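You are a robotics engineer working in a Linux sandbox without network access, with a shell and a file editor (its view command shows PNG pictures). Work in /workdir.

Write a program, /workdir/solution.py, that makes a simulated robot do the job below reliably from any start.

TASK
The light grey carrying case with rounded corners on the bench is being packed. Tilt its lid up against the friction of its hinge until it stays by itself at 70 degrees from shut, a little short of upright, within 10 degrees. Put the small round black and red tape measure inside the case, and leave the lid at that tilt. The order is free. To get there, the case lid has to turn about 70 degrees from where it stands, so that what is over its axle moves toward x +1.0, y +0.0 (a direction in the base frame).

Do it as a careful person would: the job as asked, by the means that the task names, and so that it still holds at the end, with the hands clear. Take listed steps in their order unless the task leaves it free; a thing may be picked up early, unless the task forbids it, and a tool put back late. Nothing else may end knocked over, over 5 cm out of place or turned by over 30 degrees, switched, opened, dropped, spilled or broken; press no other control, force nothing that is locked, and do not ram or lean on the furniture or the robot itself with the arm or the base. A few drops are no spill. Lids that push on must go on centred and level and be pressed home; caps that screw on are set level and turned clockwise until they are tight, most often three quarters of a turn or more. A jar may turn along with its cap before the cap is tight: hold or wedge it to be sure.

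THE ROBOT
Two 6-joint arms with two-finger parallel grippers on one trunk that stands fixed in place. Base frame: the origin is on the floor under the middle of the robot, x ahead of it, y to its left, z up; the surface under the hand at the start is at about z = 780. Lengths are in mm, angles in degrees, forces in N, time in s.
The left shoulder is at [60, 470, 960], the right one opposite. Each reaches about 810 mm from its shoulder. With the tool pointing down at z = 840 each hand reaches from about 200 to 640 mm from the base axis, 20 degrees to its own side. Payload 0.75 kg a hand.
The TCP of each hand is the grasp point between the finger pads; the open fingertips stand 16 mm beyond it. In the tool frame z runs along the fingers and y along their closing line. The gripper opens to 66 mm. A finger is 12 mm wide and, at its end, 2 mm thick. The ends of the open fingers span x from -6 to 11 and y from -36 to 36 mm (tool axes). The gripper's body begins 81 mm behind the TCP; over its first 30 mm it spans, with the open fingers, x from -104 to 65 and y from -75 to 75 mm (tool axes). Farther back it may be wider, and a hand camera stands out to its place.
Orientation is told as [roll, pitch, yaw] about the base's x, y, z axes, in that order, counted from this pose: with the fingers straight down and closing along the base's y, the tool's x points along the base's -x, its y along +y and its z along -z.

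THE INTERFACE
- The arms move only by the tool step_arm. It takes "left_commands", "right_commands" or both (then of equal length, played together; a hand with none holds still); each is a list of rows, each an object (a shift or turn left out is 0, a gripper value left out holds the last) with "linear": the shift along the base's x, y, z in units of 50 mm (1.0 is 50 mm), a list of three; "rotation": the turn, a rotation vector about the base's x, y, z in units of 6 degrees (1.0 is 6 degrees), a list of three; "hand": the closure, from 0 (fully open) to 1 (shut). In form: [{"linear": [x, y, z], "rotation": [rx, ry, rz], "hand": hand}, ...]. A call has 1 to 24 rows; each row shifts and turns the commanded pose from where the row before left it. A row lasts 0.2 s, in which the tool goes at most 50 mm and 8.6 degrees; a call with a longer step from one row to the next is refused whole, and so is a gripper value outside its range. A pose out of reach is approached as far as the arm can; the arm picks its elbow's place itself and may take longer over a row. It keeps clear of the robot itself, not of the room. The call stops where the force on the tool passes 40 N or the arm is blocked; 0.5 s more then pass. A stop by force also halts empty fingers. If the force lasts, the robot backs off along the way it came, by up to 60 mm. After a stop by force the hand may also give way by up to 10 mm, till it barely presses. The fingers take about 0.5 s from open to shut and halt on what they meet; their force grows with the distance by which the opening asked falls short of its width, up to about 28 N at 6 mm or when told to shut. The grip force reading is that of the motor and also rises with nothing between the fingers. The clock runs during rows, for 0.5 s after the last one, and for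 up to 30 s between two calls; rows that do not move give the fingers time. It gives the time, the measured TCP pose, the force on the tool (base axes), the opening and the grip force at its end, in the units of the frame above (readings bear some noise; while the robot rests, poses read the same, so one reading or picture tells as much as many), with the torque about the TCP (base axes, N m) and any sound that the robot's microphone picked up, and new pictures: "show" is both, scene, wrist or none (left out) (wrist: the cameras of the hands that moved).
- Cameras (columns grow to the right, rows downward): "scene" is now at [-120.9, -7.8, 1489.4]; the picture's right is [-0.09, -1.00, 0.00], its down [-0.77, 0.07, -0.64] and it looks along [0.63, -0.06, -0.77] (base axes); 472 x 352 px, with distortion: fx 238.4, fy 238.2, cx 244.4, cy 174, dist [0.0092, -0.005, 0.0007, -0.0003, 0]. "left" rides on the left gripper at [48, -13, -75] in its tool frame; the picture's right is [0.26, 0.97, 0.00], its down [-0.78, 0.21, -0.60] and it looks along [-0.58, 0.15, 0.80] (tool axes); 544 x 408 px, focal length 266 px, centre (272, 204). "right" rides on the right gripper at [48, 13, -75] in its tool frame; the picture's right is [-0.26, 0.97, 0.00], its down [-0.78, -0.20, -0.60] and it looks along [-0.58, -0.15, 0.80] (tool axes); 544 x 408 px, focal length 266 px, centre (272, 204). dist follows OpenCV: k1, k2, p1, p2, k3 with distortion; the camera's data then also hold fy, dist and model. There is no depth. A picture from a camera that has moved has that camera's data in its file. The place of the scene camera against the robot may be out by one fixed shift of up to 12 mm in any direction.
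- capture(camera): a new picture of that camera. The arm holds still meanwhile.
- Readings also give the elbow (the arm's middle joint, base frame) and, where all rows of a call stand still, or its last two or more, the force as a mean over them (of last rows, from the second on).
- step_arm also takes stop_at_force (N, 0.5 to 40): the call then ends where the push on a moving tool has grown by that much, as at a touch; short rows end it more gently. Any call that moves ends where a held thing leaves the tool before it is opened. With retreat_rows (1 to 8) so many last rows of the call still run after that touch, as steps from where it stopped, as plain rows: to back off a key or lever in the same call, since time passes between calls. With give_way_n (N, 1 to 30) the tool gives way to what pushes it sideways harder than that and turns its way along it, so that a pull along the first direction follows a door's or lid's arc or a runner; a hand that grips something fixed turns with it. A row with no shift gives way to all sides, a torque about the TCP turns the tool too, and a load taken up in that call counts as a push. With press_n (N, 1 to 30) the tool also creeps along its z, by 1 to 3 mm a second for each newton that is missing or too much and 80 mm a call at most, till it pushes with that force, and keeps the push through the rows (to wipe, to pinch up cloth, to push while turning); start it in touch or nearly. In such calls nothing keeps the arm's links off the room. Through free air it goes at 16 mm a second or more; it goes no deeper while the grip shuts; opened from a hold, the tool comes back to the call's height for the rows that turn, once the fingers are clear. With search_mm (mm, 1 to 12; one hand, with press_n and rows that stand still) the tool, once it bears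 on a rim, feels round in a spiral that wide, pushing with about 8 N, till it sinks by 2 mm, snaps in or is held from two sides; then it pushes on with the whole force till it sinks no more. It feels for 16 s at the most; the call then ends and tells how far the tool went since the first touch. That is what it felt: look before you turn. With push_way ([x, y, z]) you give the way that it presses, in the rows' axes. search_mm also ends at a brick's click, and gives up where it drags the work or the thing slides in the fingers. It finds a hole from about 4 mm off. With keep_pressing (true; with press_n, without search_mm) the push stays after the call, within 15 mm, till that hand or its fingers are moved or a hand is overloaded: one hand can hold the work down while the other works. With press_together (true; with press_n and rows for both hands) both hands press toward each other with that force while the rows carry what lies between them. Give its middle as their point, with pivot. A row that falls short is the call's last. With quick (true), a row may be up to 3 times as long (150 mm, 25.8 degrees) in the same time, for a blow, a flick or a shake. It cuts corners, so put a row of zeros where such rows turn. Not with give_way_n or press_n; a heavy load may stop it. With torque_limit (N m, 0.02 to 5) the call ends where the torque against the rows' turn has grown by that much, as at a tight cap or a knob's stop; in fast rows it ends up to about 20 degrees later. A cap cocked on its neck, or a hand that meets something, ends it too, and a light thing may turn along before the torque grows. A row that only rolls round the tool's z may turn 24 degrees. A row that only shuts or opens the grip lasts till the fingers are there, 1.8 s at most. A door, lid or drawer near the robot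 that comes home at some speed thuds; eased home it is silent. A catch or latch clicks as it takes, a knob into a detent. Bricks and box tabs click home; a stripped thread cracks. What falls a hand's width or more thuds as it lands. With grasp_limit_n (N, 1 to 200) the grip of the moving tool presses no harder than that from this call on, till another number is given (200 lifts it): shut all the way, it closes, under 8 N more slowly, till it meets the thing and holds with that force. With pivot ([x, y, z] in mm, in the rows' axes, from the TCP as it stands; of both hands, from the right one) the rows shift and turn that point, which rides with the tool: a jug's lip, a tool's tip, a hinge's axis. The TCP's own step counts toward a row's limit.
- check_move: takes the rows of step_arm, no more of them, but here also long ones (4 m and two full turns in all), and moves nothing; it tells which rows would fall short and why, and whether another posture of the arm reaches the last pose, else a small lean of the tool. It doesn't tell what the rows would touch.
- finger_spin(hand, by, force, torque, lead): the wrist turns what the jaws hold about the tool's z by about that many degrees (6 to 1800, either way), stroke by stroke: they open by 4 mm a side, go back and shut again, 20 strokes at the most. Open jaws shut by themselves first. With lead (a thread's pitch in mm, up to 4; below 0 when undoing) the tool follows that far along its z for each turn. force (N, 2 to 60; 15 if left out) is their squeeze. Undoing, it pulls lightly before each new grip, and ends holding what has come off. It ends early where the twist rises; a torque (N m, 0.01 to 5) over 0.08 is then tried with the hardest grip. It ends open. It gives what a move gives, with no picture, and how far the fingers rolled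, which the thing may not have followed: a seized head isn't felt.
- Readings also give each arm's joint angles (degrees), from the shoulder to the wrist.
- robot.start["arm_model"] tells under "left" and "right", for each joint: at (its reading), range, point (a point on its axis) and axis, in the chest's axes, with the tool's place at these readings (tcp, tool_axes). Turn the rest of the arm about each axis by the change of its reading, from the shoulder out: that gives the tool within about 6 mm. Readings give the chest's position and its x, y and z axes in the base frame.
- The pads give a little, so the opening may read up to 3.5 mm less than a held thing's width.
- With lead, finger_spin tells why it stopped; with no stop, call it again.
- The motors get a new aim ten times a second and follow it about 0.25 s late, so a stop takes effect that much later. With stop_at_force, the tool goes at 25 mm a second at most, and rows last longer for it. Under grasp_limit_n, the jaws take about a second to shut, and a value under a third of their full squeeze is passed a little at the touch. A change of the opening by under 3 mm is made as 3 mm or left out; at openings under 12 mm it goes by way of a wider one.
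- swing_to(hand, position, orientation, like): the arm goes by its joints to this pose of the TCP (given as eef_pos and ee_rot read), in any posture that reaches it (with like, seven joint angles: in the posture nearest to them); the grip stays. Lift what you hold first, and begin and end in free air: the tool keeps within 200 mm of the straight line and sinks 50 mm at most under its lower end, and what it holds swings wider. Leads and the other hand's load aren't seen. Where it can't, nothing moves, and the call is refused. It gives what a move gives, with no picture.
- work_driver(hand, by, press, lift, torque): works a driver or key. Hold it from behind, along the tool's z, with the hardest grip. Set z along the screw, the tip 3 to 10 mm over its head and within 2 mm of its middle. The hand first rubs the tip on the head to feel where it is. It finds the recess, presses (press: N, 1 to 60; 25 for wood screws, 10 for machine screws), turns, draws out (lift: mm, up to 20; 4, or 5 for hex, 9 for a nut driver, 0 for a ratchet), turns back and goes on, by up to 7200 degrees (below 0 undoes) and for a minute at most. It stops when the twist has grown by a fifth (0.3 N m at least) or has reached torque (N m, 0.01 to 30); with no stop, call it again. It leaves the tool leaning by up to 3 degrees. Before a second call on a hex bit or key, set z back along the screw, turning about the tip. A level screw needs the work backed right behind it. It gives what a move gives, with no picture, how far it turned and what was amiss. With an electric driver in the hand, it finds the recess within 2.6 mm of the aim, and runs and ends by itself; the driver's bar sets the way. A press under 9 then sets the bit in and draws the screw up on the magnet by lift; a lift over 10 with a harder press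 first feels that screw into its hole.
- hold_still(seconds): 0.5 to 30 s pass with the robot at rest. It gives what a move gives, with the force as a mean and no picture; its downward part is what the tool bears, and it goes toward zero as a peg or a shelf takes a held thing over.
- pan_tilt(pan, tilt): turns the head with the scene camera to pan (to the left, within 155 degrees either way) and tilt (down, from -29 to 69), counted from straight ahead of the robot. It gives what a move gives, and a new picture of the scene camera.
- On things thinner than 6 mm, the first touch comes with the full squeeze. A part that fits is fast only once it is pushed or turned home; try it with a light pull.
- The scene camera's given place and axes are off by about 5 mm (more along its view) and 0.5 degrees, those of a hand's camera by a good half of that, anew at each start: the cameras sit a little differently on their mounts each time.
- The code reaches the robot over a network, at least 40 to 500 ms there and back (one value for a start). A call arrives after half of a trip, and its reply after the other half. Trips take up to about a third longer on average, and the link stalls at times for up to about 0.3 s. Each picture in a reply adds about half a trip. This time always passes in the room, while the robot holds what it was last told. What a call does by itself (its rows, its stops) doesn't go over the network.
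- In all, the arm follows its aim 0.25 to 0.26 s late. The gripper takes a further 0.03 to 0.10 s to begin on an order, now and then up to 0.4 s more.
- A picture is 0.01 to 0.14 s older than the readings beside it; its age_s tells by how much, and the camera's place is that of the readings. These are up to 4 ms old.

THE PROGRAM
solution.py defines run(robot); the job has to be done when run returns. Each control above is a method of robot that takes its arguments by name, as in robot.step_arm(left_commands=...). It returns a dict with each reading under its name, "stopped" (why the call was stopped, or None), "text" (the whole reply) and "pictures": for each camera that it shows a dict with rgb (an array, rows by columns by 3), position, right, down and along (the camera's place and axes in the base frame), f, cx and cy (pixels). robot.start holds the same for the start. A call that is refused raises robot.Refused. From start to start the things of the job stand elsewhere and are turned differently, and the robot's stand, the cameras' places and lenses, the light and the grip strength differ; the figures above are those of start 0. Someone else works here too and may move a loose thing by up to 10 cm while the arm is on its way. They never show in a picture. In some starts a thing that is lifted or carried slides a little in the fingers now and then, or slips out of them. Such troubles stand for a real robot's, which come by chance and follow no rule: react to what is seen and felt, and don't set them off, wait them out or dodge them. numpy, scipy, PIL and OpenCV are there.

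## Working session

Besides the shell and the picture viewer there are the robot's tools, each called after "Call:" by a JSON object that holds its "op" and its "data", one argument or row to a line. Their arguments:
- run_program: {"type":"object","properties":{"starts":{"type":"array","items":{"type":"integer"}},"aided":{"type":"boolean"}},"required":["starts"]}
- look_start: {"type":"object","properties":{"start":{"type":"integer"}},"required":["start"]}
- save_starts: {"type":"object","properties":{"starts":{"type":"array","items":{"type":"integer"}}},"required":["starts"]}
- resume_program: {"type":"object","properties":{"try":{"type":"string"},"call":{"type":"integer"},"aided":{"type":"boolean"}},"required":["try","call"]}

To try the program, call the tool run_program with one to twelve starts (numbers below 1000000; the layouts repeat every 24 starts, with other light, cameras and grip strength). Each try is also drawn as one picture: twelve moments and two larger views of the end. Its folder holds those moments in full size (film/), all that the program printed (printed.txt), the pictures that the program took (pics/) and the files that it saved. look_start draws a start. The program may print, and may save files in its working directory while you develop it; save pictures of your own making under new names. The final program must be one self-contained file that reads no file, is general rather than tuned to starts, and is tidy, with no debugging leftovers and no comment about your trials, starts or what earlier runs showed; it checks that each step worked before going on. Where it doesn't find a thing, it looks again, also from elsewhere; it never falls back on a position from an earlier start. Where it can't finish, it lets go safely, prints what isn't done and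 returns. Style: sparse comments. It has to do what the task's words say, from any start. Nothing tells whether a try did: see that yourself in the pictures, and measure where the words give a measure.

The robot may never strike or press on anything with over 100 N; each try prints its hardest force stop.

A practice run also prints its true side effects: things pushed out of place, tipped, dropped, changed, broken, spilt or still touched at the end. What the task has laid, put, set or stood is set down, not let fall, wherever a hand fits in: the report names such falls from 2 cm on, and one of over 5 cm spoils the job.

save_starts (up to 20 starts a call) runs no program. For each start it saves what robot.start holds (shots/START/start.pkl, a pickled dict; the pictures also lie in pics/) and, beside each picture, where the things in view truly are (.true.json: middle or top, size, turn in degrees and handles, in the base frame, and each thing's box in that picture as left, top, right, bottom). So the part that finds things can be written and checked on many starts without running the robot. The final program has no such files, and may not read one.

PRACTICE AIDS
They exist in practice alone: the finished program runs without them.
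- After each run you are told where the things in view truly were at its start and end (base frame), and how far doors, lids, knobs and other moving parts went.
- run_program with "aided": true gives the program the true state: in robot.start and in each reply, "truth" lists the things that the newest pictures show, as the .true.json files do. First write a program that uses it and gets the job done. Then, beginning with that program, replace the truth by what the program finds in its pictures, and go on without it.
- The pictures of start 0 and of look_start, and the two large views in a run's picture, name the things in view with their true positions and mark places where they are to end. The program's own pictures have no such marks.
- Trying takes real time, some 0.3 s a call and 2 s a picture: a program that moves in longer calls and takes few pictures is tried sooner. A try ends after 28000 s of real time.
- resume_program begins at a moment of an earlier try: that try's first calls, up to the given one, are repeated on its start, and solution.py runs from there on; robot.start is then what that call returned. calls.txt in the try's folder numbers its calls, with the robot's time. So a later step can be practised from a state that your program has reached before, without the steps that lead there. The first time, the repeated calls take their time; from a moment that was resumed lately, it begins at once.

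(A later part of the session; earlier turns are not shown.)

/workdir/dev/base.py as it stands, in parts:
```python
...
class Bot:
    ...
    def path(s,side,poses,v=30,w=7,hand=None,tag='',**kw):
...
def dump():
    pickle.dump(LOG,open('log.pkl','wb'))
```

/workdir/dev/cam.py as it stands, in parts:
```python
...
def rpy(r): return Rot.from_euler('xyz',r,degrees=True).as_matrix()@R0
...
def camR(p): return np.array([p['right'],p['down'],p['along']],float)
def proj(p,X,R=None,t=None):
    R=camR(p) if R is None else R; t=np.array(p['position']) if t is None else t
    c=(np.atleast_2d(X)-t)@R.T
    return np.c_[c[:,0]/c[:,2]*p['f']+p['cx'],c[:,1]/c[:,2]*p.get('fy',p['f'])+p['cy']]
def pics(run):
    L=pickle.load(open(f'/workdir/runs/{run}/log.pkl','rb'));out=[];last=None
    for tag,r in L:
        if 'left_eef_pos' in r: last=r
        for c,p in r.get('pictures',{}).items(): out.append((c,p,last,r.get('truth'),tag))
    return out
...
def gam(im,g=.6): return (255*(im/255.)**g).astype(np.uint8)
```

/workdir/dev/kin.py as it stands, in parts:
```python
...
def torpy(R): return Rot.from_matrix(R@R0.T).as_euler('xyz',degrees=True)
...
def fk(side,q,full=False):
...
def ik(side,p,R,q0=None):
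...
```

View /workdir/dev/v.png

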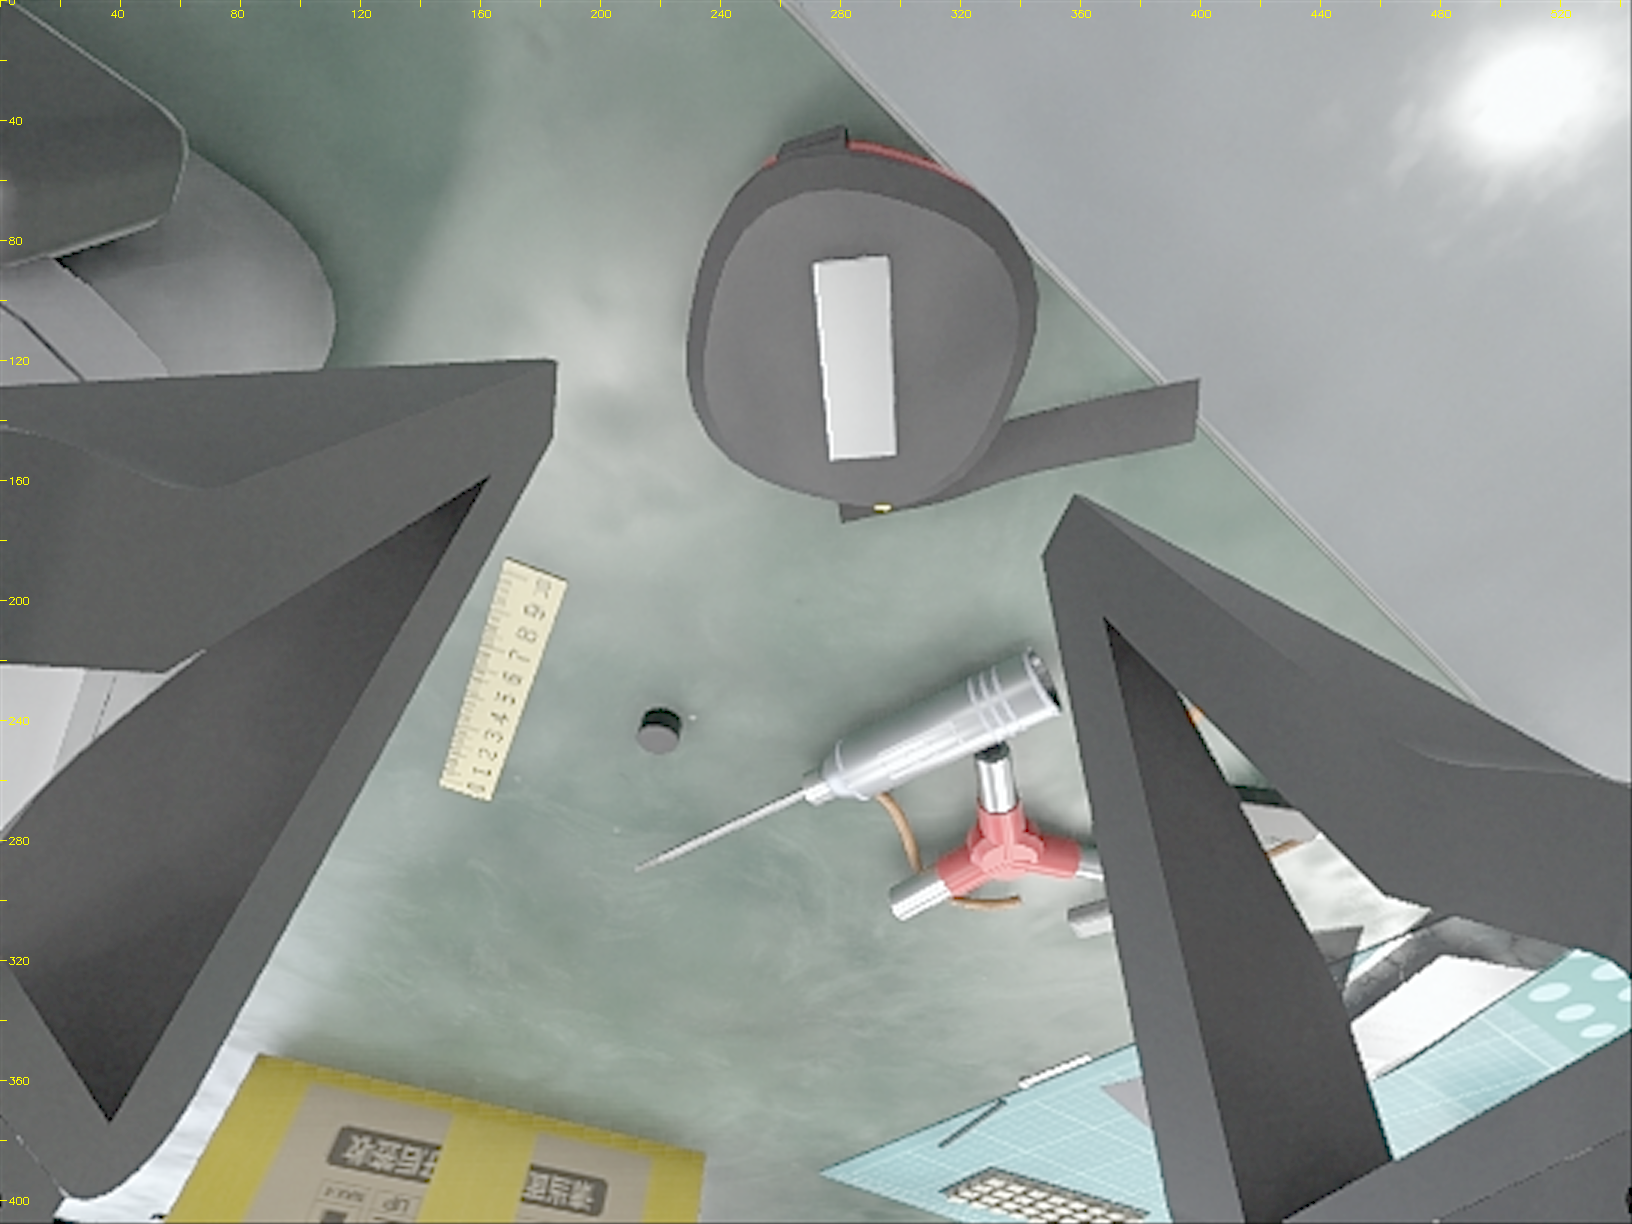

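View /workdir/dev/v2.png

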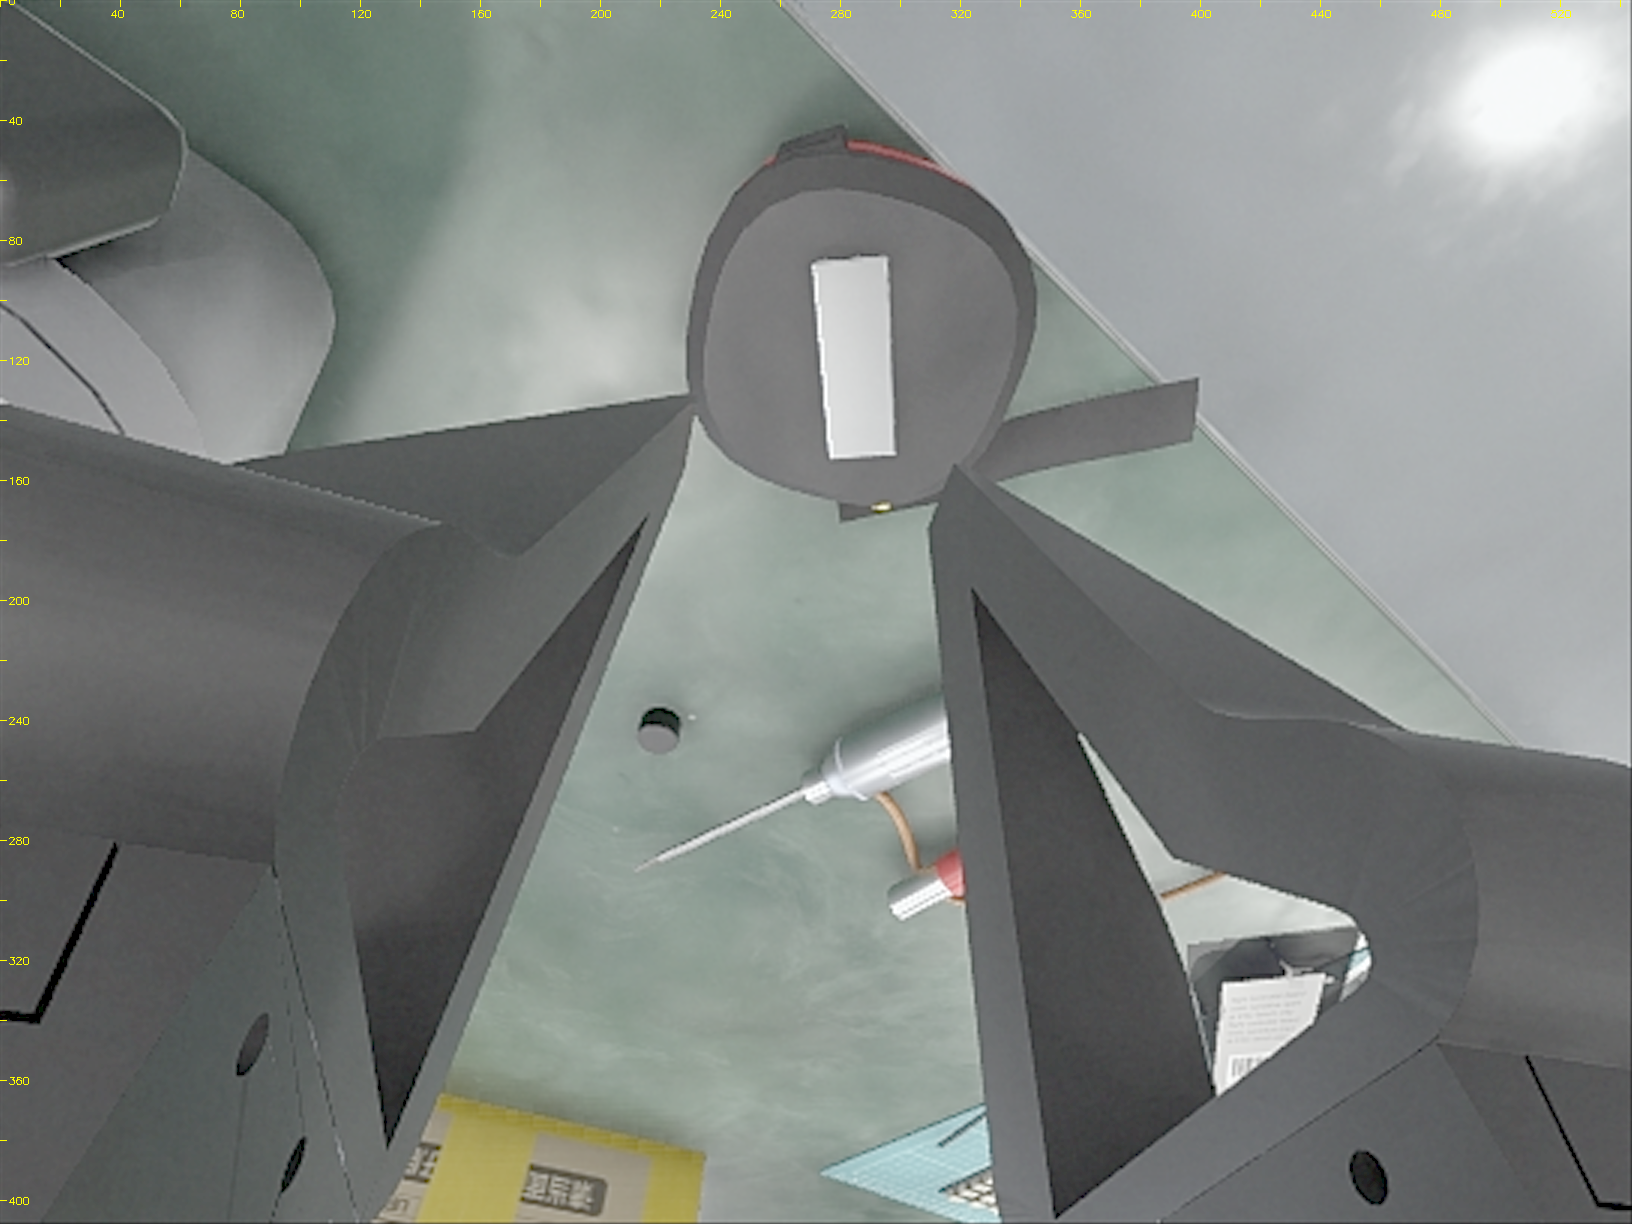

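```bash
cd /workdir; cat > dev/t4.py <<'E'
import sys;sys.path.insert(0,'dev')
from cam import *
from scipy.optimize import least_squares
Rl=np.array([[0.257,0.9664,0],[-0.776,0.2065,-0.596],[-0.576,0.153,0.803]]);u,_,vt=np.linalg.svd(Rl);Rl=u@vt
obs={'A':[(-1,65.9,556,361),(1,65.9,1076,494),(1,32.9,956,463)],
'B':[(-1,65.9,553,437),(1,65.9,1043,556),(-1,32.9,685,465),(1,32.9,930,524)],
'C':[(-1,65.9,489,477),(1,65.9,1104,617),(-1,32.9,648,514),(1,32.9,973,588)],
'D':[(-1,65.9,110,1121),(-1,32.9,388,1152),(1,32.9,1056,1217)],
'E':[(-1,32.9,476,731),(1,32.9,1175,858),(1,65.9,1385,893)],
'F':[(-1,32.9,515,557),(1,32.9,1215,714),(-1,65.9,205,488),(1,65.9,1450,762)],
'G':[(-1,32.9,274,862),(1,32.9,1437,1042)]}
p={'f':265.7,'cx':271.5,'cy':203.5}
def f(x):
    r=[];t=np.array([48,x[0],-75]);R=Rot.from_rotvec(x[1:4]).as_matrix()@Rl
    for i,(k,o) in enumerate(obs.items()):
        P=x[4+3*i:7+3*i]
        for s,w,u,v in o: r+=list(proj(p,[P[0],s*(w/2+P[1]),P[2]],R,t)[0]-[u/3,v/3])
    return np.r_[r,x[1:4]/.005*.3,x[4+3*6+1]*.1]
s=least_squares(f,np.r_[-13,0,0,0,np.tile([0,0,0.],7)])
print(s.x[:4],np.degrees(s.x[1:4]));print(dict(zip(obs,s.x[4:].reshape(-1,3))));print(s.fun)
E
python3 dev/t4.py
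```

```text
[-12.02  -0.     0.     0.01] [-0.09  0.21  0.29]
{'A': array([ 8.17,  0.89, 19.34]), 'B': array([-1.12,  0.36, 18.45]), 'C': array([1.87, 2.4 , 0.46]), 'D': array([-16.52,   7.26, -54.26]), 'E': array([ 10.63,   6.28, -41.72]), 'F': array([ 20.69,   5.24, -38.09]), 'G': array([ 19.49,   8.13, -57.49])}
[ 0.45  0.19 -0.23 -0.2   0.8   0.22  0.46 -0.44  0.13 -0.86 -0.23  0.66  0.22  0.76  0.58 -0.01  0.06  0.43 -0.21 -0.32  0.2   0.07  0.25 -0.18 -0.   -0.74  0.11  1.14  0.   -0.71 -0.37 -0.25  0.08
  1.04  1.99  0.86  2.   -0.95 -2.55  0.51 -2.57 -0.98 -0.01  0.13  0.03 -0.16 -0.09  0.22  0.3   0.81]
```

```bash
cd /workdir; cat > dev/t5.py <<'E'
import sys;sys.path.insert(0,'dev')
from cam import *
from scipy.optimize import least_squares
from scipy.ndimage import map_coordinates
V=[p for c,p,l,tr,tag in pics('003_start0')[3:]+pics('004_start0')[3:] if c=='left']
V=[V[i] for i in (0,1,2,3,4,5,6,7,8,9,10,14)]
for p in V: p['cx']-=.5;p['cy']-=.5
names='a b n z1 ins z2 cl cw ca cx cy z3 zr'.split()
sh0=np.array([33,33,2.6,25,3,29,20,7,20,0,0,31,14.])
def se(a,b,n,z,t):
    c,s=np.cos(t),np.sin(t);r=(np.abs(c/a)**n+np.abs(s/b)**n)**(-1/n)
    return np.c_[r*c,r*s,z+0*t]
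def model(sh,e=0):
    a,b,n,z1,ins,z2,cl,cw,ca,cx,cy,z3,zr=sh
    t=np.linspace(0,2*np.pi,90,endpoint=False)+e*.01
    u=np.linspace(-.85,.85,12)+e*.01;v=np.linspace(-.6,.6,5)+e*.01
    q=np.r_[np.c_[-u*cl,cw+0*u],np.c_[u*cl,-cw+0*u],np.c_[cl+0*v,v*cw],np.c_[-cl+0*v,-v*cw]]
    c,s=np.cos(np.radians(ca)),np.sin(np.radians(ca));q=q@np.array([[c,s],[-s,c]])+[cx,cy]
    return np.r_[se(a,b,n,z1,t),se(a-ins,b-ins,n,z2,t),se(a,b,n,zr,t),np.c_[q,z3+0*q[:,0]]]
kind=np.r_[[0]*90,[1]*90,[2]*90,[3]*34]
Rt=Rot.from_euler('z',25,degrees=True).as_matrix();c0=np.array([337,144,780.])
def cam(p,x): # object-frame correction
    return Rot.from_rotvec(x[3:],degrees=True).as_matrix()@Rt,c0+x[:3]
def P(p,x,X):
    R,t=cam(p,x);return proj(p,X@R.T+t)
G=[cv2.GaussianBlur(np.log(p['rgb'].astype(np.float32)+10),(0,0),.7) for p in V]
xs=np.zeros((len(V),6));sh=sh0.copy()
# initial alignment by bright clip centroid
for i,p in enumerate(V):
    best=None
    X=model(sh);X1=model(sh,1);g=G[i].mean(2)
    for dx in np.arange(-14,15,1.):
      for dy in np.arange(-14,15,1.):
        x=np.array([dx,dy,0,0,0,0]);m=(kind==3)|(kind==1);a=P(p,x,X[m]);d=P(p,x,X1[m])-a;d/=np.linalg.norm(d,axis=1)[:,None];n=d[:,::-1]*[1,-1]
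        e=np.abs(map_coordinates(g,(a+1.5*n).T[::-1],order=1)-map_coordinates(g,(a-1.5*n).T[::-1],order=1));s=np.sqrt(e[kind[m]==3]).mean()+np.sqrt(e[kind[m]==1]).mean()
        if best is None or s>best[0]: best=(s,x)
    xs[i]=best[1]
for it,rg in enumerate([5,4,3,3,2,2,1.5,1.5]):
    obs=[];X=model(sh);X1=model(sh,1)
    for i,p in enumerate(V):
        a=P(p,xs[i],X);d=P(p,xs[i],X1)-a;d/=np.linalg.norm(d,axis=1)[:,None];n=d[:,::-1]*[1,-1]
        R,t=cam(p,xs[i]);C=R.T@(p['position']-t);T=X1-X;N=np.c_[T[:,1],-T[:,0],0*T[:,0]];N/=np.linalg.norm(N,axis=1)[:,None]
        w=C-X;w/=np.linalg.norm(w,axis=1)[:,None];Nc=N*sh[5]-N*sh[3]+[0,0,sh[4]];Nc/=np.linalg.norm(Nc,axis=1)[:,None]
        vis=np.where(kind==0,(Nc*w).sum(1)>.15,np.where(kind==2,(N*w).sum(1)>.4,True))
        o=np.arange(-rg,rg+.01,.25);S=a[:,None]+o[None,:,None]*n[:,None]
        f=lambda S,k:map_coordinates(G[i][...,k],S.reshape(-1,2).T[::-1],order=1).reshape(S.shape[:2])
        e=np.sqrt(sum((f(S+.7*n[:,None],k)-f(S-.7*n[:,None],k))**2 for k in range(3)))
        j=e.argmax(1);ok=vis&(j>0)&(j<len(o)-1)&(e.max(1)>.05)
        obs.append((ok,S[np.arange(len(a)),j][ok],n[ok]))
    def f(z):
        s=z[:13];X=model(s);r=[(s-sh0)/(1 if it>1 else 1e-2)*.1,[(s[1]-33)*100,(s[11]-31)*100]]
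        for i,p in enumerate(V):
            x=z[13+6*i:19+6*i];ok,a,n=obs[i];r+=[((P(p,x,X[ok])-a)*n).sum(1),x/[8,8,8,3,3,3]]
        return np.concatenate(r)
    s=least_squares(f,np.r_[sh,xs.ravel()],loss='soft_l1',f_scale=.4,max_nfev=15)
    sh=s.x[:13];xs=s.x[13:].reshape(-1,6);print(dict(zip(names,sh.round(2).tolist())),np.median(np.abs(s.fun)))
print(xs)
ims=[]
for i,p in enumerate(V):
    a=P(p,xs[i],model(sh));c=a.mean(0);M=np.array([[2.2,0,200-2.2*c[0]],[0,2.2,200-2.2*c[1]]])
    im=gam(cv2.warpAffine(p['rgb'][:,:,::-1],M,(400,400),flags=cv2.INTER_CUBIC),.5)
    for q,ok in zip((a-c)*2.2+200,obs[i][0]):
        if ok: cv2.circle(im,(round(q[0]),round(q[1])),1,(0,255,0),-1)
    ims.append(im[::-1,::-1])
cv2.imwrite('dev/v.png',np.vstack([np.hstack(ims[i:i+4]) for i in (0,4,8)]))
E
time python3 dev/t5.py
```

```text
{'a': 33.73, 'b': 33.22, 'n': 2.68, 'z1': 25.64, 'ins': 3.55, 'z2': 29.28, 'cl': 19.95, 'cw': 6.88, 'ca': 19.99, 'cx': -0.2, 'cy': 0.02, 'z3': 31.0, 'zr': 13.98} 0.5187588015146567
{'a': 33.48, 'b': 33.01, 'n': 2.62, 'z1': 24.63, 'ins': 3.93, 'z2': 29.46, 'cl': 19.62, 'cw': 6.76, 'ca': 19.99, 'cx': -0.16, 'cy': 0.01, 'z3': 31.0, 'zr': 13.83} 0.42811869916451917
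{'a': 33.27, 'b': 32.99, 'n': 2.61, 'z1': 24.33, 'ins': 4.19, 'z2': 29.5, 'cl': 19.29, 'cw': 6.69, 'ca': 19.89, 'cx': -0.07, 'cy': -0.02, 'z3': 31.0, 'zr': 13.9} 0.3146114847124622
{'a': 33.18, 'b': 33.0, 'n': 2.59, 'z1': 24.43, 'ins': 4.3, 'z2': 29.53, 'cl': 19.16, 'cw': 6.67, 'ca': 20.08, 'cx': 0.04, 'cy': -0.01, 'z3': 31.0, 'zr': 14.04} 0.3053536522210745
{'a': 33.13, 'b': 33.0, 'n': 2.58, 'z1': 24.5, 'ins': 4.28, 'z2': 29.5, 'cl': 19.15, 'cw': 6.69, 'ca': 19.95, 'cx': 0.09, 'cy': -0.0, 'z3': 31.0, 'zr': 14.15} 0.22633498094454813
{'a': 33.09, 'b': 33.0, 'n': 2.57, 'z1': 24.51, 'ins': 4.29, 'z2': 29.48, 'cl': 19.13, 'cw': 6.69, 'ca': 19.98, 'cx': 0.08, 'cy': 0.01, 'z3': 31.0, 'zr': 14.19} 0.22645448985503952
{'a': 33.04, 'b': 33.0, 'n': 2.57, 'z1': 24.52, 'ins': 4.29, 'z2': 29.46, 'cl': 19.11, 'cw': 6.69, 'ca': 19.89, 'cx': 0.07, 'cy': 0.01, 'z3': 31.0, 'zr': 14.19} 0.21432379517376665
{'a': 33.04, 'b': 33.0, 'n': 2.57, 'z1': 24.52, 'ins': 4.28, 'z2': 29.44, 'cl': 19.12, 'cw': 6.69, 'ca': 19.94, 'cx': 0.07, 'cy': 0.01, 'z3': 31.0, 'zr': 14.2} 0.2288323584932807
[[ 1.06  5.58  6.91  2.   -0.23  0.28]
 [ 0.91  3.4   5.13  2.51 -1.26  0.28]
 [ 2.5   6.48  4.85  0.66 -0.93  0.25]
 [ 5.55  5.4   5.08  1.5  -0.19  0.25]
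 [ 4.14 10.01  8.82  2.11 -0.4   0.67]
 [ 1.5   0.34  5.92  0.41 -1.05  0.38]
 [ 1.83 -2.36  6.59 -0.18 -1.09  0.01]
 [ 0.86 -4.53  5.01 -0.37  1.4   5.95]
 [-2.49 -3.24  4.32 -1.01 -0.09 -0.71]
 [ 2.15 -6.3   2.76 -2.36  0.08 -4.09]
 [-2.66 -3.23  3.58 -0.92  0.11 -0.43]
 [ 1.81  3.5   6.79  1.99 -0.31  0.52]]
real	0m6.807s
user	0m11.347s
sys	0m0.179s
```

View /workdir/dev/v.png

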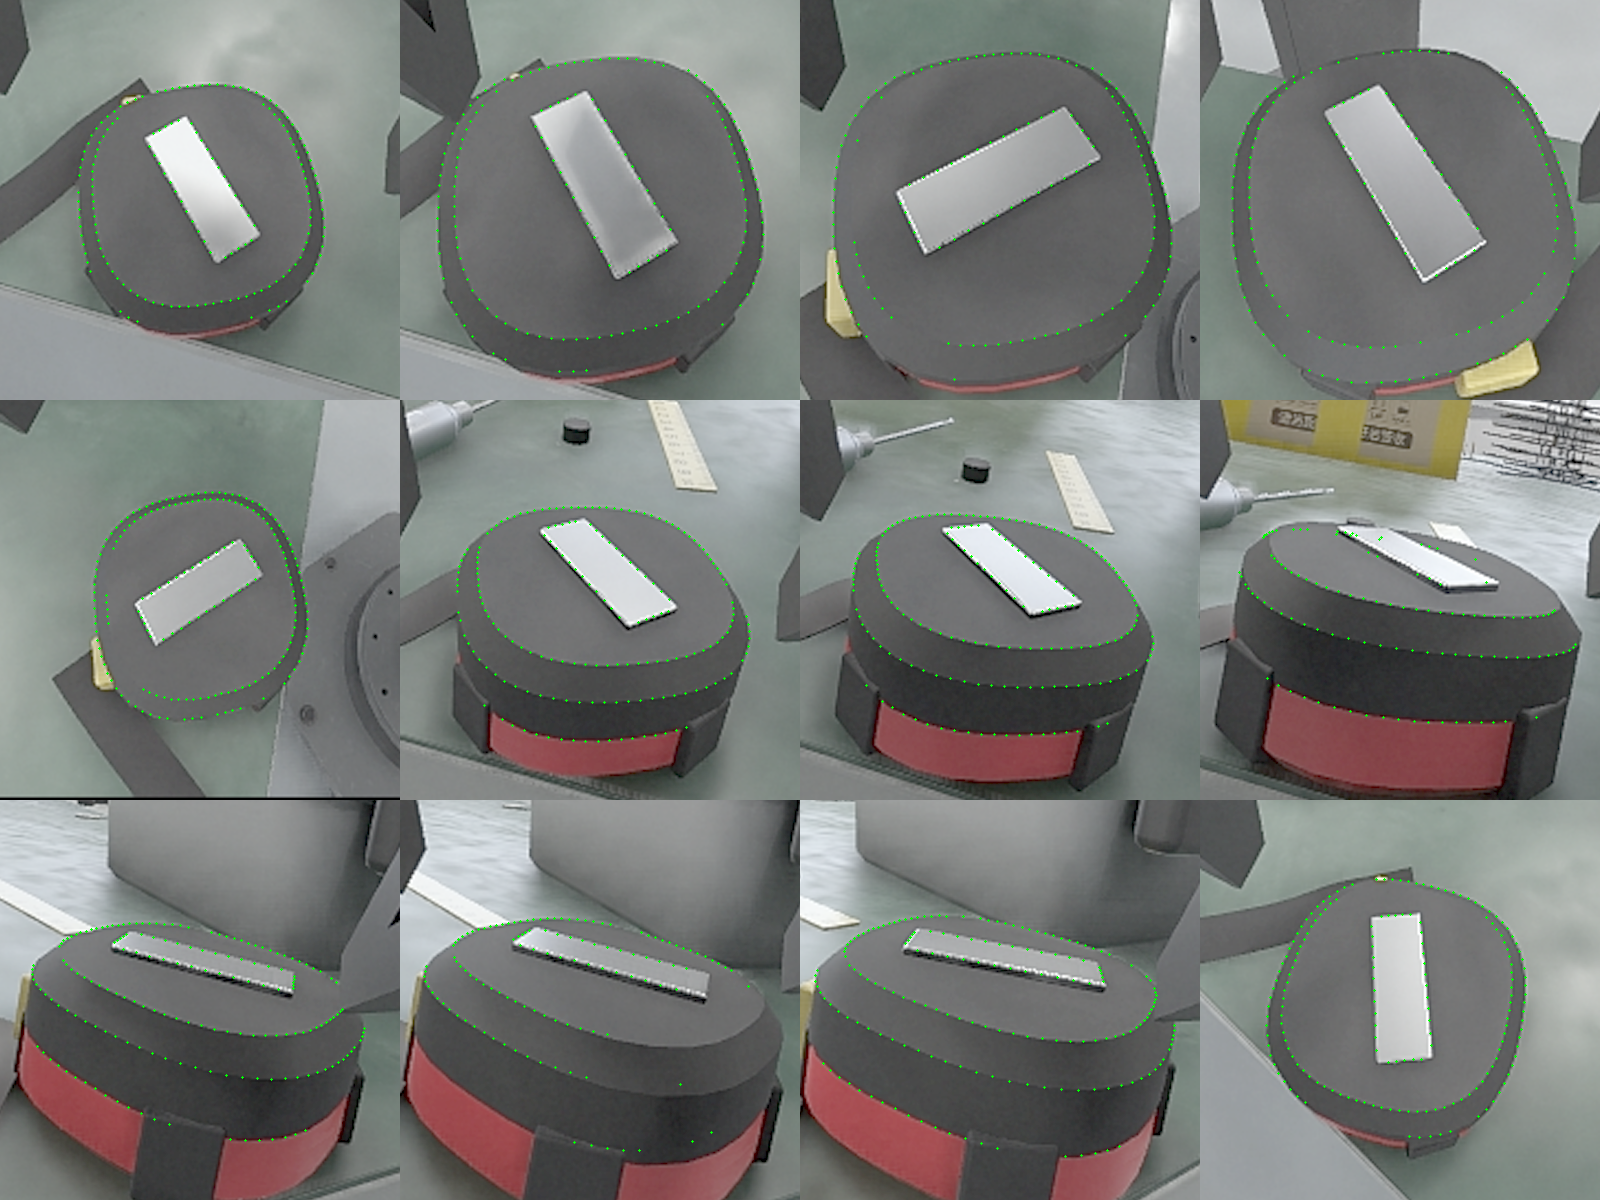

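```bash
cd /workdir; cat > dev/t6.py <<'E'
import sys;sys.path.insert(0,'dev')
from cam import *
from scipy.optimize import least_squares
from scipy.ndimage import map_coordinates
V=[];Rs={'left':[],'right':[]};ts={'left':[],'right':[]}
for s in range(40):
    d=pickle.load(open(f'shots/{s}/start.pkl','rb'))
    for c in('left','right'):
        p=dict(d['pictures'][c]);P=np.array(d[c+'_eef_pos']);R=rpy(d[c+'_ee_rot'])
        Rs[c].append(camR(p)@R);ts[c].append(R.T@(p['position']-P))
        p['cx']-=.5;p['cy']-=.5;p['side']=c;p['w']=d[c+'_width'];p['R']=Rs[c][-1];p['t']=ts[c][-1];V.append(p)
for c in Rs:
    print(c,np.mean(Rs[c],0).round(4).tolist(),np.std(Rs[c],0).max(),np.mean(ts[c],0),np.std(ts[c],0),np.array(ts[c])[:6])
print(set(p['w'] for p in V),set((p['f'],p['cx'],p['cy']) for p in V))
Rl=np.mean(Rs['left'],0)
def plane(uv1,uv2,t,sg):
    r=[Rl.T@np.array([(u/3-271.5)/265.7,(v/3-203.5)/265.7,1]) for u,v in(uv1,uv2)];n=np.cross(*r);return n*[1,sg,1],n@t
t=np.array([48,-12,-75.])
for nm,a,b,z in[('H',((553,437),(190,1090)),((1043,556),(1165,1215)),-45),('K',((550,360),(0,385)),((1076,494),(1560,760)),-25),('K0',((550,360),(0,385)),((1076,494),(1560,760)),19)]:
    n1,d1=plane(*a,t,-1);n2,d2=plane(*b,t,1);print(nm,np.linalg.solve([n1,n2,[0,0,1]],[d1,d2,z])-[0,33,0])
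pickle.dump(V,open('dev/V.pkl','wb'))
E
time python3 dev/t6.py
```

```text
left [[0.256, 0.9667, 0.0], [-0.7759, 0.2055, -0.5965], [-0.5766, 0.1526, 0.8026]] 0.0010770502817785193 [ 48.25 -12.83 -74.88] [0.77 0.89 0.16] [[ 47.17 -13.18 -75.05]
 [ 47.95 -11.79 -75.19]
 [ 49.05 -12.28 -74.88]
 [ 49.14 -11.38 -74.88]
 [ 48.36 -13.55 -74.95]
 [ 48.35 -13.59 -74.59]]
right [[-0.256, 0.9667, 0.0001], [-0.7758, -0.2054, -0.5966], [-0.5767, -0.1528, 0.8025]] 0.0010977487738272043 [ 48.27  12.84 -74.19] [0.57 0.53 0.18] [[ 49.17  12.37 -74.08]
 [ 47.36  12.33 -73.97]
 [ 47.68  13.   -74.13]
 [ 47.56  12.84 -73.77]
 [ 48.69  12.92 -74.09]
 [ 48.8   13.04 -74.28]]
{65.9, 66.0, 66.1} {(265.7, 271.5, 203.5)}
H [-27.29   8.2  -45.  ]
K [ 12.37  37.02 -25.  ]
K0 [ 6.81  5.97 19.  ]
real	0m0.867s
user	0m0.665s
sys	0m0.313s
```

```bash
cd /workdir; cat > dev/t7.py <<'E'
import sys;sys.path.insert(0,'dev')
from cam import *
from scipy.optimize import least_squares
from scipy.ndimage import map_coordinates
from scipy.sparse import lil_matrix
V=pickle.load(open('dev/V.pkl','rb'))
Rn={s:np.array([[.256*k,.9667,0],[-.7759,.2055*k,-.5965],[-.5766,.1527*k,.8026]]) for s,k in(('left',1),('right',-1))}
tn={'left':np.array([48.25,-12.83,-74.9]),'right':np.array([48.25,12.83,-74.2])}
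# A B H A' K C D E
sh0=np.array([[8.2,.9,19.3],[-1.1,.4,18.5],[-22,7,-45],[8.2,2,19.3],[16,25,-25],[1.87,2.4,.46],[-16.5,7.3,-54.3],[10.6,6.3,-41.7]])-[2,0,3]
L=[(0,1,4,1),(1,2,16,1),(3,4,14,1),(5,6,12,0),(5,7,12,0)]
def model(sh,e=0):
    X=[]
    for sg in(-1,1):
        for a,b,n,_ in L:
            u=np.linspace(.2 if n==4 else .05,.8,n)[:,None]+e*.005;X.append((sh[a]*(1-u)+sh[b]*u+[0,33,0])*[1,sg,1])
    return np.concatenate(X)
kind=np.concatenate([[i]*l[2] for i,l in enumerate(L)]*2)
def P(p,x,X): return proj(p,X,Rot.from_rotvec(x[3:],degrees=True).as_matrix()@Rn[p['side']],tn[p['side']]+x[:3])
G=[cv2.GaussianBlur(np.log(p['rgb'].astype(np.float32).mean(2)+10),(0,0),.7) for p in V]
# refine start shape on one known picture first
q=[p for c,p,l,tr,tag in pics('004_start0') if c=='left'][-1]
def nrm(p,x,sh):
    a=P(p,x,model(sh));d=P(p,x,model(sh,1))-a;d/=np.linalg.norm(d,axis=1)[:,None];return a,d[:,::-1]*[1,-1]
lines={(-1,1):((553,437),(190,1090)),(1,1):((1043,556),(1165,1215)),(-1,2):((550,360),(0,385)),(1,2):((1076,494),(1560,760))}
sgn=np.repeat([-1,1],len(kind)//2)
def f0(z):
    s=z.reshape(-1,3);a=P(V[0],np.array([-2,.8,-3,0,0,0]),model(s));r=[(s-sh0).ravel()*np.array([1,1,1,1,1,1,.01,.01,1,.3,.3,1,.01,.01,1]+[1]*9)]
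    for (sg,k),(u,v) in lines.items():
        u=np.array(u)/3;v=np.array(v)/3;n=(v-u)[::-1]*[1,-1];n/=np.linalg.norm(n);r.append((a[(sgn==sg)&(kind==k)]-u)@n)
    return np.concatenate(r)
sh0=least_squares(f0,sh0.ravel()).x.reshape(-1,3);print(sh0);sh=sh0.copy()
xs=np.zeros((len(V),6))
g=np.arange(-7,7.1,1.);D=np.stack(np.meshgrid(g,g,g),-1).reshape(-1,3)
for i,p in enumerate(V):
    X=model(sh);a,n=nrm(p,np.zeros(6),sh)
    A=P(p,np.zeros(6),(X[None]-D[:,None]).reshape(-1,3)).reshape(len(D),-1,2)
    f=lambda S:map_coordinates(G[i],S.reshape(-1,2).T[::-1],order=1,mode='nearest').reshape(S.shape[:2])
    s=np.sqrt(np.abs(f(A+2*n)-f(A-2*n))).mean(1);xs[i,:3]=D[s.argmax()]
for it,rg in enumerate([6,4,3,2,2,1.5]):
    obs=[]
    for i,p in enumerate(V):
        a,n=nrm(p,xs[i],sh);o=np.arange(-rg,rg+.01,.25);S=a[:,None]+o[None,:,None]*n[:,None]
        f=lambda S:map_coordinates(G[i],S.reshape(-1,2).T[::-1],order=1,mode='nearest').reshape(S.shape[:2])
        e=np.abs(f(S+.7*n[:,None])-f(S-.7*n[:,None]))
        j=e.argmax(1);ok=(j>0)&(j<len(o)-1)&(e.max(1)>.06)&(a>4).all(1)&(a<[540,404]).all(1)
        obs.append((ok,S[np.arange(len(a)),j][ok],n[ok]))
    sp=lil_matrix((24+sum(o[0].sum()+6 for o in obs),24+6*len(V)));sp[:,:24]=1;k=24
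    for i,o in enumerate(obs): sp[k:k+o[0].sum()+6,24+6*i:30+6*i]=1;k+=o[0].sum()+6
    def f(z):
        s=z[:24].reshape(-1,3);X=model(s);r=[(s-sh0).ravel()*.2]
        for i,p in enumerate(V):
            x=z[24+6*i:30+6*i];ok,a,n=obs[i];r+=[((P(p,x,X[ok])-a)*n).sum(1),x/[2,2,2,.25,.25,.25]*.3]
        return np.concatenate(r)
    s=least_squares(f,np.r_[sh.ravel(),xs.ravel()],loss='soft_l1',f_scale=.4,max_nfev=25,jac_sparsity=sp,x_scale='jac')
    sh=s.x[:24].reshape(-1,3);xs=s.x[24:].reshape(-1,6);print(np.median(np.abs(s.fun)))
print(sh);print(xs[::2].mean(0),xs[::2].std(0));print(xs[1::2].mean(0),xs[1::2].std(0));print(xs[:8]);print(np.abs(xs).max(0))
ims=[]
for i,p in enumerate(V[:6]):
    im=gam(p['rgb'][:,:,::-1],.5).copy()
    for q,ok in zip(P(p,xs[i],model(sh)),obs[i][0]): cv2.circle(im,(round(q[0]),round(q[1])),1,(0,255,0) if ok else (0,0,255),-1)
    ims.append(im)
cv2.imwrite('dev/v.png',np.vstack([np.hstack(ims[i:i+3]) for i in (0,3)]))
pickle.dump((sh,xs),open('dev/fing.pkl','wb'))
E
time python3 dev/t7.py
```

```text
[[  6.2    0.9   16.3 ]
 [ -2.2   -0.19  15.02]
 [-28.28   7.83 -48.  ]
 [  5.72   3.36  16.38]
 [ 10.09  39.   -28.  ]
 [ -0.13   2.4   -2.54]
 [-18.5    7.3  -57.3 ]
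 [  8.6    6.3  -44.7 ]]
0.14569064293622955
0.1407172684810165
0.14511419919593282
0.1382503134003969
0.14241779558341372
0.135360013603679
[[  5.74   0.04  15.95]
 [ -1.43  -0.03  15.74]
 [-15.91   3.84 -24.78]
 [ 12.15  10.92  -4.21]
 [ 15.6   17.89 -20.95]
 [  1.76   1.99  -1.65]
 [-18.17   7.18 -58.99]
 [ -0.38   1.15   8.26]]
[-0.87  0.77  0.44 -0.   -0.02  0.04] [2.18 1.41 2.62 0.15 0.14 0.18]
[ 0.37 -0.42 -0.78  0.    0.02 -0.06] [2.56 1.83 3.29 0.22 0.15 0.23]
[[-1.05  0.77 -1.93 -0.21 -0.02  0.32]
 [-2.84 -2.69  3.73  0.18 -0.02 -0.39]
 [-2.46  0.23 -0.22 -0.14  0.29  0.24]
 [-0.52 -1.53  2.08  0.23 -0.15  0.33]
 [-3.21  1.75  3.12 -0.07 -0.04  0.16]
 [ 0.1  -1.44 -1.57 -0.04  0.24 -0.21]
 [ 0.7   1.53  0.26  0.18 -0.09  0.29]
 [ 0.08 -0.81 -3.43 -0.05  0.03 -0.14]]
[6.49 5.43 6.49 0.46 0.35 0.46]
real	0m27.618s
user	0m30.121s
sys	0m0.301s
```

View /workdir/dev/v.png

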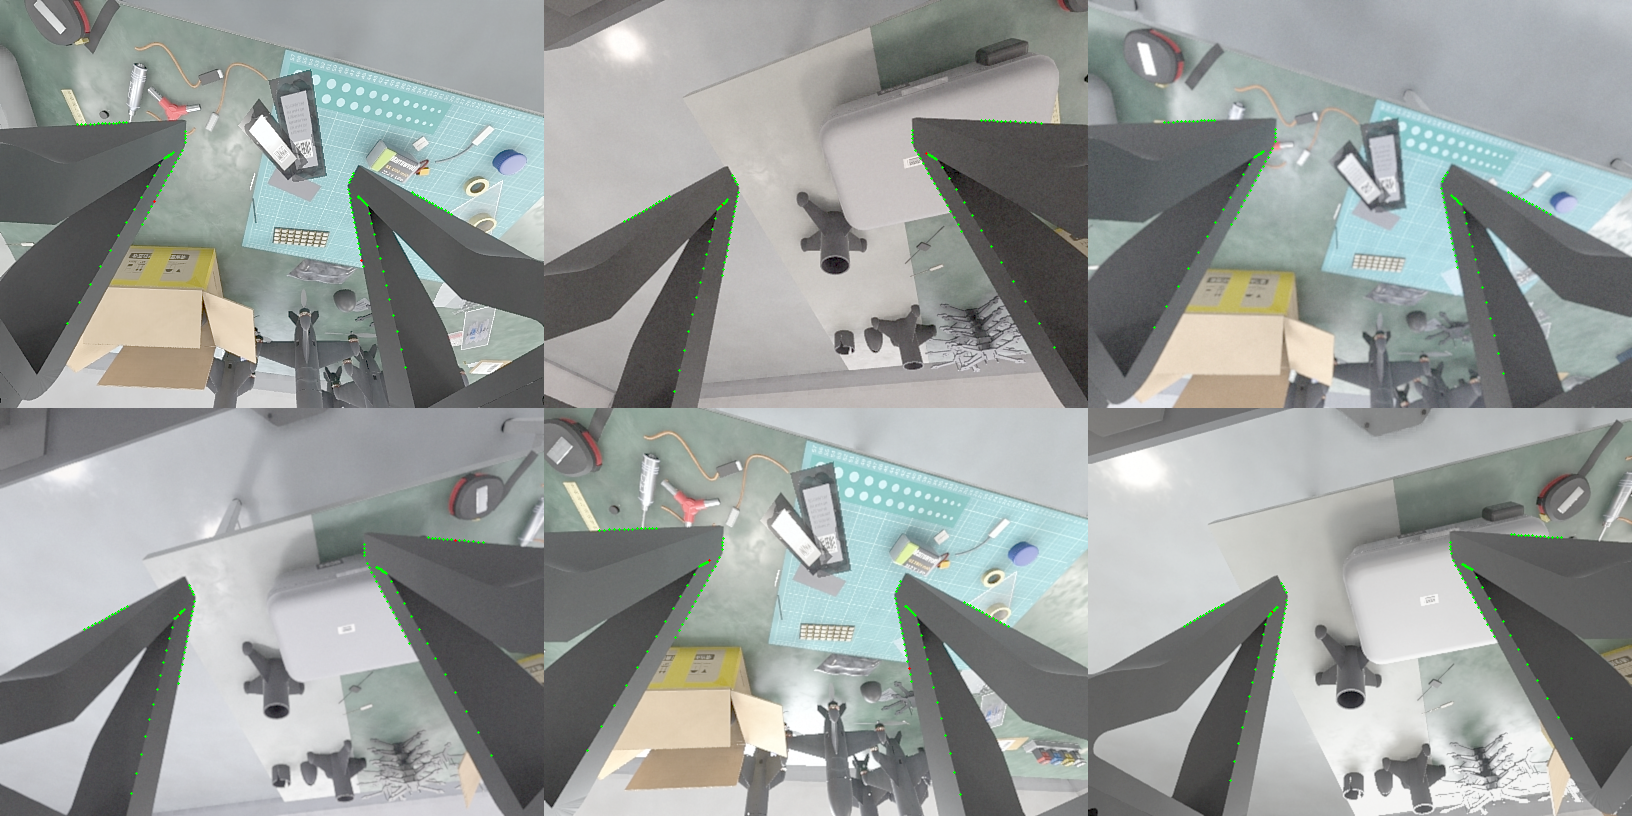

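```bash
cd /workdir; cat > dev/t8.py <<'E'
import sys;sys.path.insert(0,'dev')
from kin import *
np.set_printoptions(precision=2,suppress=True,linewidth=200)
L=pickle.load(open('runs/004_start0/log.pkl','rb'))
cmd=np.array([337,144,900.]);steps=[np.zeros(3)]
for ax in(2,0,1):
    for sg in(1,-1): steps+=[np.eye(3)[ax]*sg*3]*7
for (t,r),d in zip(L[1:],steps):
    cmd=cmd+d;q=np.array(r['left_joint angles']);P,R=fk('left',q)
    qc,_=ik('left',cmd,rpy([0,0,0]),q);qm,_=ik('left',np.array(r['left_eef_pos']),rpy(r['left_ee_rot']),q)
    print(cmd,(qm-qc)[[0,1,3,4,5,6]],'fkerr',P-r['left_eef_pos'],torpy(R)-r['left_ee_rot'])
E
python3 dev/t8.py
```

```text
[337. 144. 900.] [ 0.42 -0.46  1.   -0.31  0.27  0.75] fkerr [-0.28  0.03 -0.1 ] [0.06 0.01 0.02]
[337. 144. 903.] [ 0.49 -0.07  0.87 -0.33 -0.27  0.83] fkerr [0.31 0.01 0.08] [0.03 0.02 0.12]
[337. 144. 906.] [ 0.51  0.18  0.63 -0.39 -0.06  0.87] fkerr [ 0.12  0.18 -0.31] [-0.02  0.05  0.12]
[337. 144. 909.] [ 0.5   0.41  0.69 -0.36 -0.07  0.84] fkerr [-0.2   0.52 -0.33] [0.09 0.1  0.13]
[337. 144. 912.] [ 0.51  0.63  0.57 -0.34 -0.03  0.84] fkerr [ 0.25  0.28 -0.31] [-0.01  0.    0.13]
[337. 144. 915.] [ 0.5   0.84  0.64 -0.4  -0.09  0.85] fkerr [ 0.21 -0.07  0.04] [-0.05  0.03  0.13]
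[337. 144. 918.] [ 0.5   1.06  0.82 -0.37 -0.21  0.83] fkerr [0.17 0.08 0.05] [-0.02  0.02  0.14]
[337. 144. 921.] [ 0.53  1.26  0.8  -0.42 -0.18  0.87] fkerr [ 0.    0.31 -0.07] [0.01 0.11 0.15]
[337. 144. 918.] [ 0.52  1.03  0.48 -0.43  0.24  0.87] fkerr [ 0.18 -0.09  0.09] [-0.04  0.08  0.14]
[337. 144. 915.] [ 0.48  0.83  0.11 -0.4   0.44  0.82] fkerr [ 0.13 -0.23  0.59] [-0.13 -0.04  0.14]
[337. 144. 912.] [ 0.51  0.56 -0.06 -0.38  0.24  0.86] fkerr [ 0.34 -0.08  0.27] [-0.09 -0.02  0.13]
[337. 144. 909.] [ 0.49  0.37  0.18 -0.39  0.2   0.84] fkerr [ 0.17 -0.19  0.56] [-0.09 -0.02  0.13]
[337. 144. 906.] [ 0.48  0.11  0.41 -0.32  0.14  0.8 ] fkerr [0.2  0.01 0.37] [ 0.01 -0.02  0.13]
[337. 144. 903.] [ 0.44 -0.08  0.46 -0.35  0.01  0.89] fkerr [-0.18 -0.04  0.25] [-0.03 -0.01  0.02]
[337. 144. 900.] [ 0.44 -0.27  0.2  -0.36  0.32  0.89] fkerr [-0.14 -0.17  0.54] [-0.08 -0.03 -0.08]
[340. 144. 900.] [ 0.68 -0.37  0.73 -0.42  0.1   1.15] fkerr [0.07 0.15 0.12] [ 0.01 -0.01 -0.02]
[343. 144. 900.] [ 0.63 -0.57  1.19 -0.42 -0.16  1.01] fkerr [ 0.07 -0.41  0.27] [ 0.01 -0.01 -0.02]
[346. 144. 900.] [ 0.63 -0.54  1.07 -0.37 -0.28  0.98] fkerr [ 0.09 -0.21 -0.27] [ 0.05 -0.03 -0.02]
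[349. 144. 900.] [ 0.64 -0.52  1.06 -0.44 -0.22  1.12] fkerr [-0.03 -0.3  -0.04] [-0.04 -0.03 -0.12]
[352. 144. 900.] [ 0.55 -0.51  0.98 -0.44 -0.16  1.03] fkerr [-0.11  0.06 -0.5 ] [ 0.03  0.04 -0.02]
[355. 144. 900.] [ 0.64 -0.43  0.86 -0.44 -0.11  1.12] fkerr [ 0.22 -0.39  0.29] [-0.04 -0.03 -0.12]
[358. 144. 900.] [ 0.57 -0.43  0.92 -0.36 -0.11  0.91] fkerr [0.53 0.08 0.22] [-0.04 -0.13  0.08]
[355. 144. 900.] [ 0.23 -0.05  0.29 -0.36  0.13  0.57] fkerr [-0.1   0.24  0.12] [ 0.03 -0.06 -0.01]
[352. 144. 900.] [ 0.26  0.3   0.23 -0.4   0.34  0.62] fkerr [ 0.31 -0.11  0.62] [-0.07 -0.1  -0.01]
[349. 144. 900.] [ 0.26  0.62 -0.1  -0.47  0.43  0.64] fkerr [0.66 0.16 0.47] [-0.09 -0.04  0.09]
[346. 144. 900.] [ 0.14  0.92  0.13 -0.35  0.4   0.48] fkerr [ 0.04  0.03 -0.  ] [ 0.06 -0.05 -0.01]
[343. 144. 900.] [ 0.17  1.28 -0.02 -0.47  0.47  0.56] fkerr [ 0.11 -0.25  0.12] [-0.08 -0.02 -0.01]
[340. 144. 900.] [ 0.18  1.56  0.04 -0.44  0.42  0.54] fkerr [ 0.39 -0.37  0.09] [-0.05 -0.04 -0.01]
[337. 144. 900.] [ 0.1   1.72  0.12 -0.42  0.33  0.46] fkerr [ 0.66 -0.28  0.29] [-0.07 -0.08 -0.01]
[337. 147. 900.] [ 0.4   1.88 -0.02 -0.42  0.3   0.77] fkerr [ 0.13 -0.27 -0.04] [ 0.01 -0.01 -0.01]
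[337. 150. 900.] [ 0.47  1.87  0.02 -0.42  0.28  0.93] fkerr [-0.12 -0.03  0.43] [ 0.   -0.01 -0.11]
[337. 153. 900.] [ 0.37  1.77  0.11 -0.44  0.29  0.84] fkerr [ 0.29 -0.18  0.2 ] [-0.    0.   -0.01]
[337. 156. 900.] [ 0.55  1.68  0.05 -0.44  0.43  1.02] fkerr [0.19 0.01 0.1 ] [-0.    0.01 -0.01]
[337. 159. 900.] [ 0.61  1.66  0.2  -0.45  0.3   1.1 ] fkerr [ 0.03  0.07 -0.19] [-0.01  0.01 -0.02]
[337. 162. 900.] [ 0.49  1.79  0.15 -0.47  0.21  0.98] fkerr [ 0.18 -0.18  0.37] [-0.09 -0.04 -0.02]
[337. 165. 900.] [ 0.53  1.75  0.24 -0.41  0.09  1.  ] fkerr [ 0.09 -0.18  0.5 ] [ 0.   -0.03 -0.02]
[337. 162. 900.] [ 0.25  1.35  0.8  -0.41 -0.08  0.72] fkerr [-0.31  0.26 -0.15] [ 0.08  0.03 -0.02]
[337. 159. 900.] [ 0.13  0.92  0.74 -0.44 -0.15  0.52] fkerr [ 0.34 -0.02  0.2 ] [0.03 0.03 0.08]
[337. 156. 900.] [ 0.16  0.57  0.82 -0.46 -0.16  0.56] fkerr [ 0.14  0.15 -0.06] [0.01 0.03 0.07]
[337. 153. 900.] [ 0.16  0.2   0.8  -0.4  -0.12  0.53] fkerr [ 0.15  0.02 -0.07] [ 0.01 -0.04  0.07]
[337. 150. 900.] [ 0.31 -0.21  0.7  -0.36 -0.11  0.66] fkerr [ 0.2   0.44 -0.19] [ 0.11 -0.   -0.03]
[337. 147. 900.] [ 0.21 -0.34  1.03 -0.36 -0.31  0.56] fkerr [0.16 0.05 0.36] [ 0.03 -0.07 -0.03]
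[337. 144. 900.] [ 0.24 -0.4   1.01 -0.44 -0.29  0.63] fkerr [-0.14 -0.04 -0.36] [ 0.03  0.03 -0.02]
```

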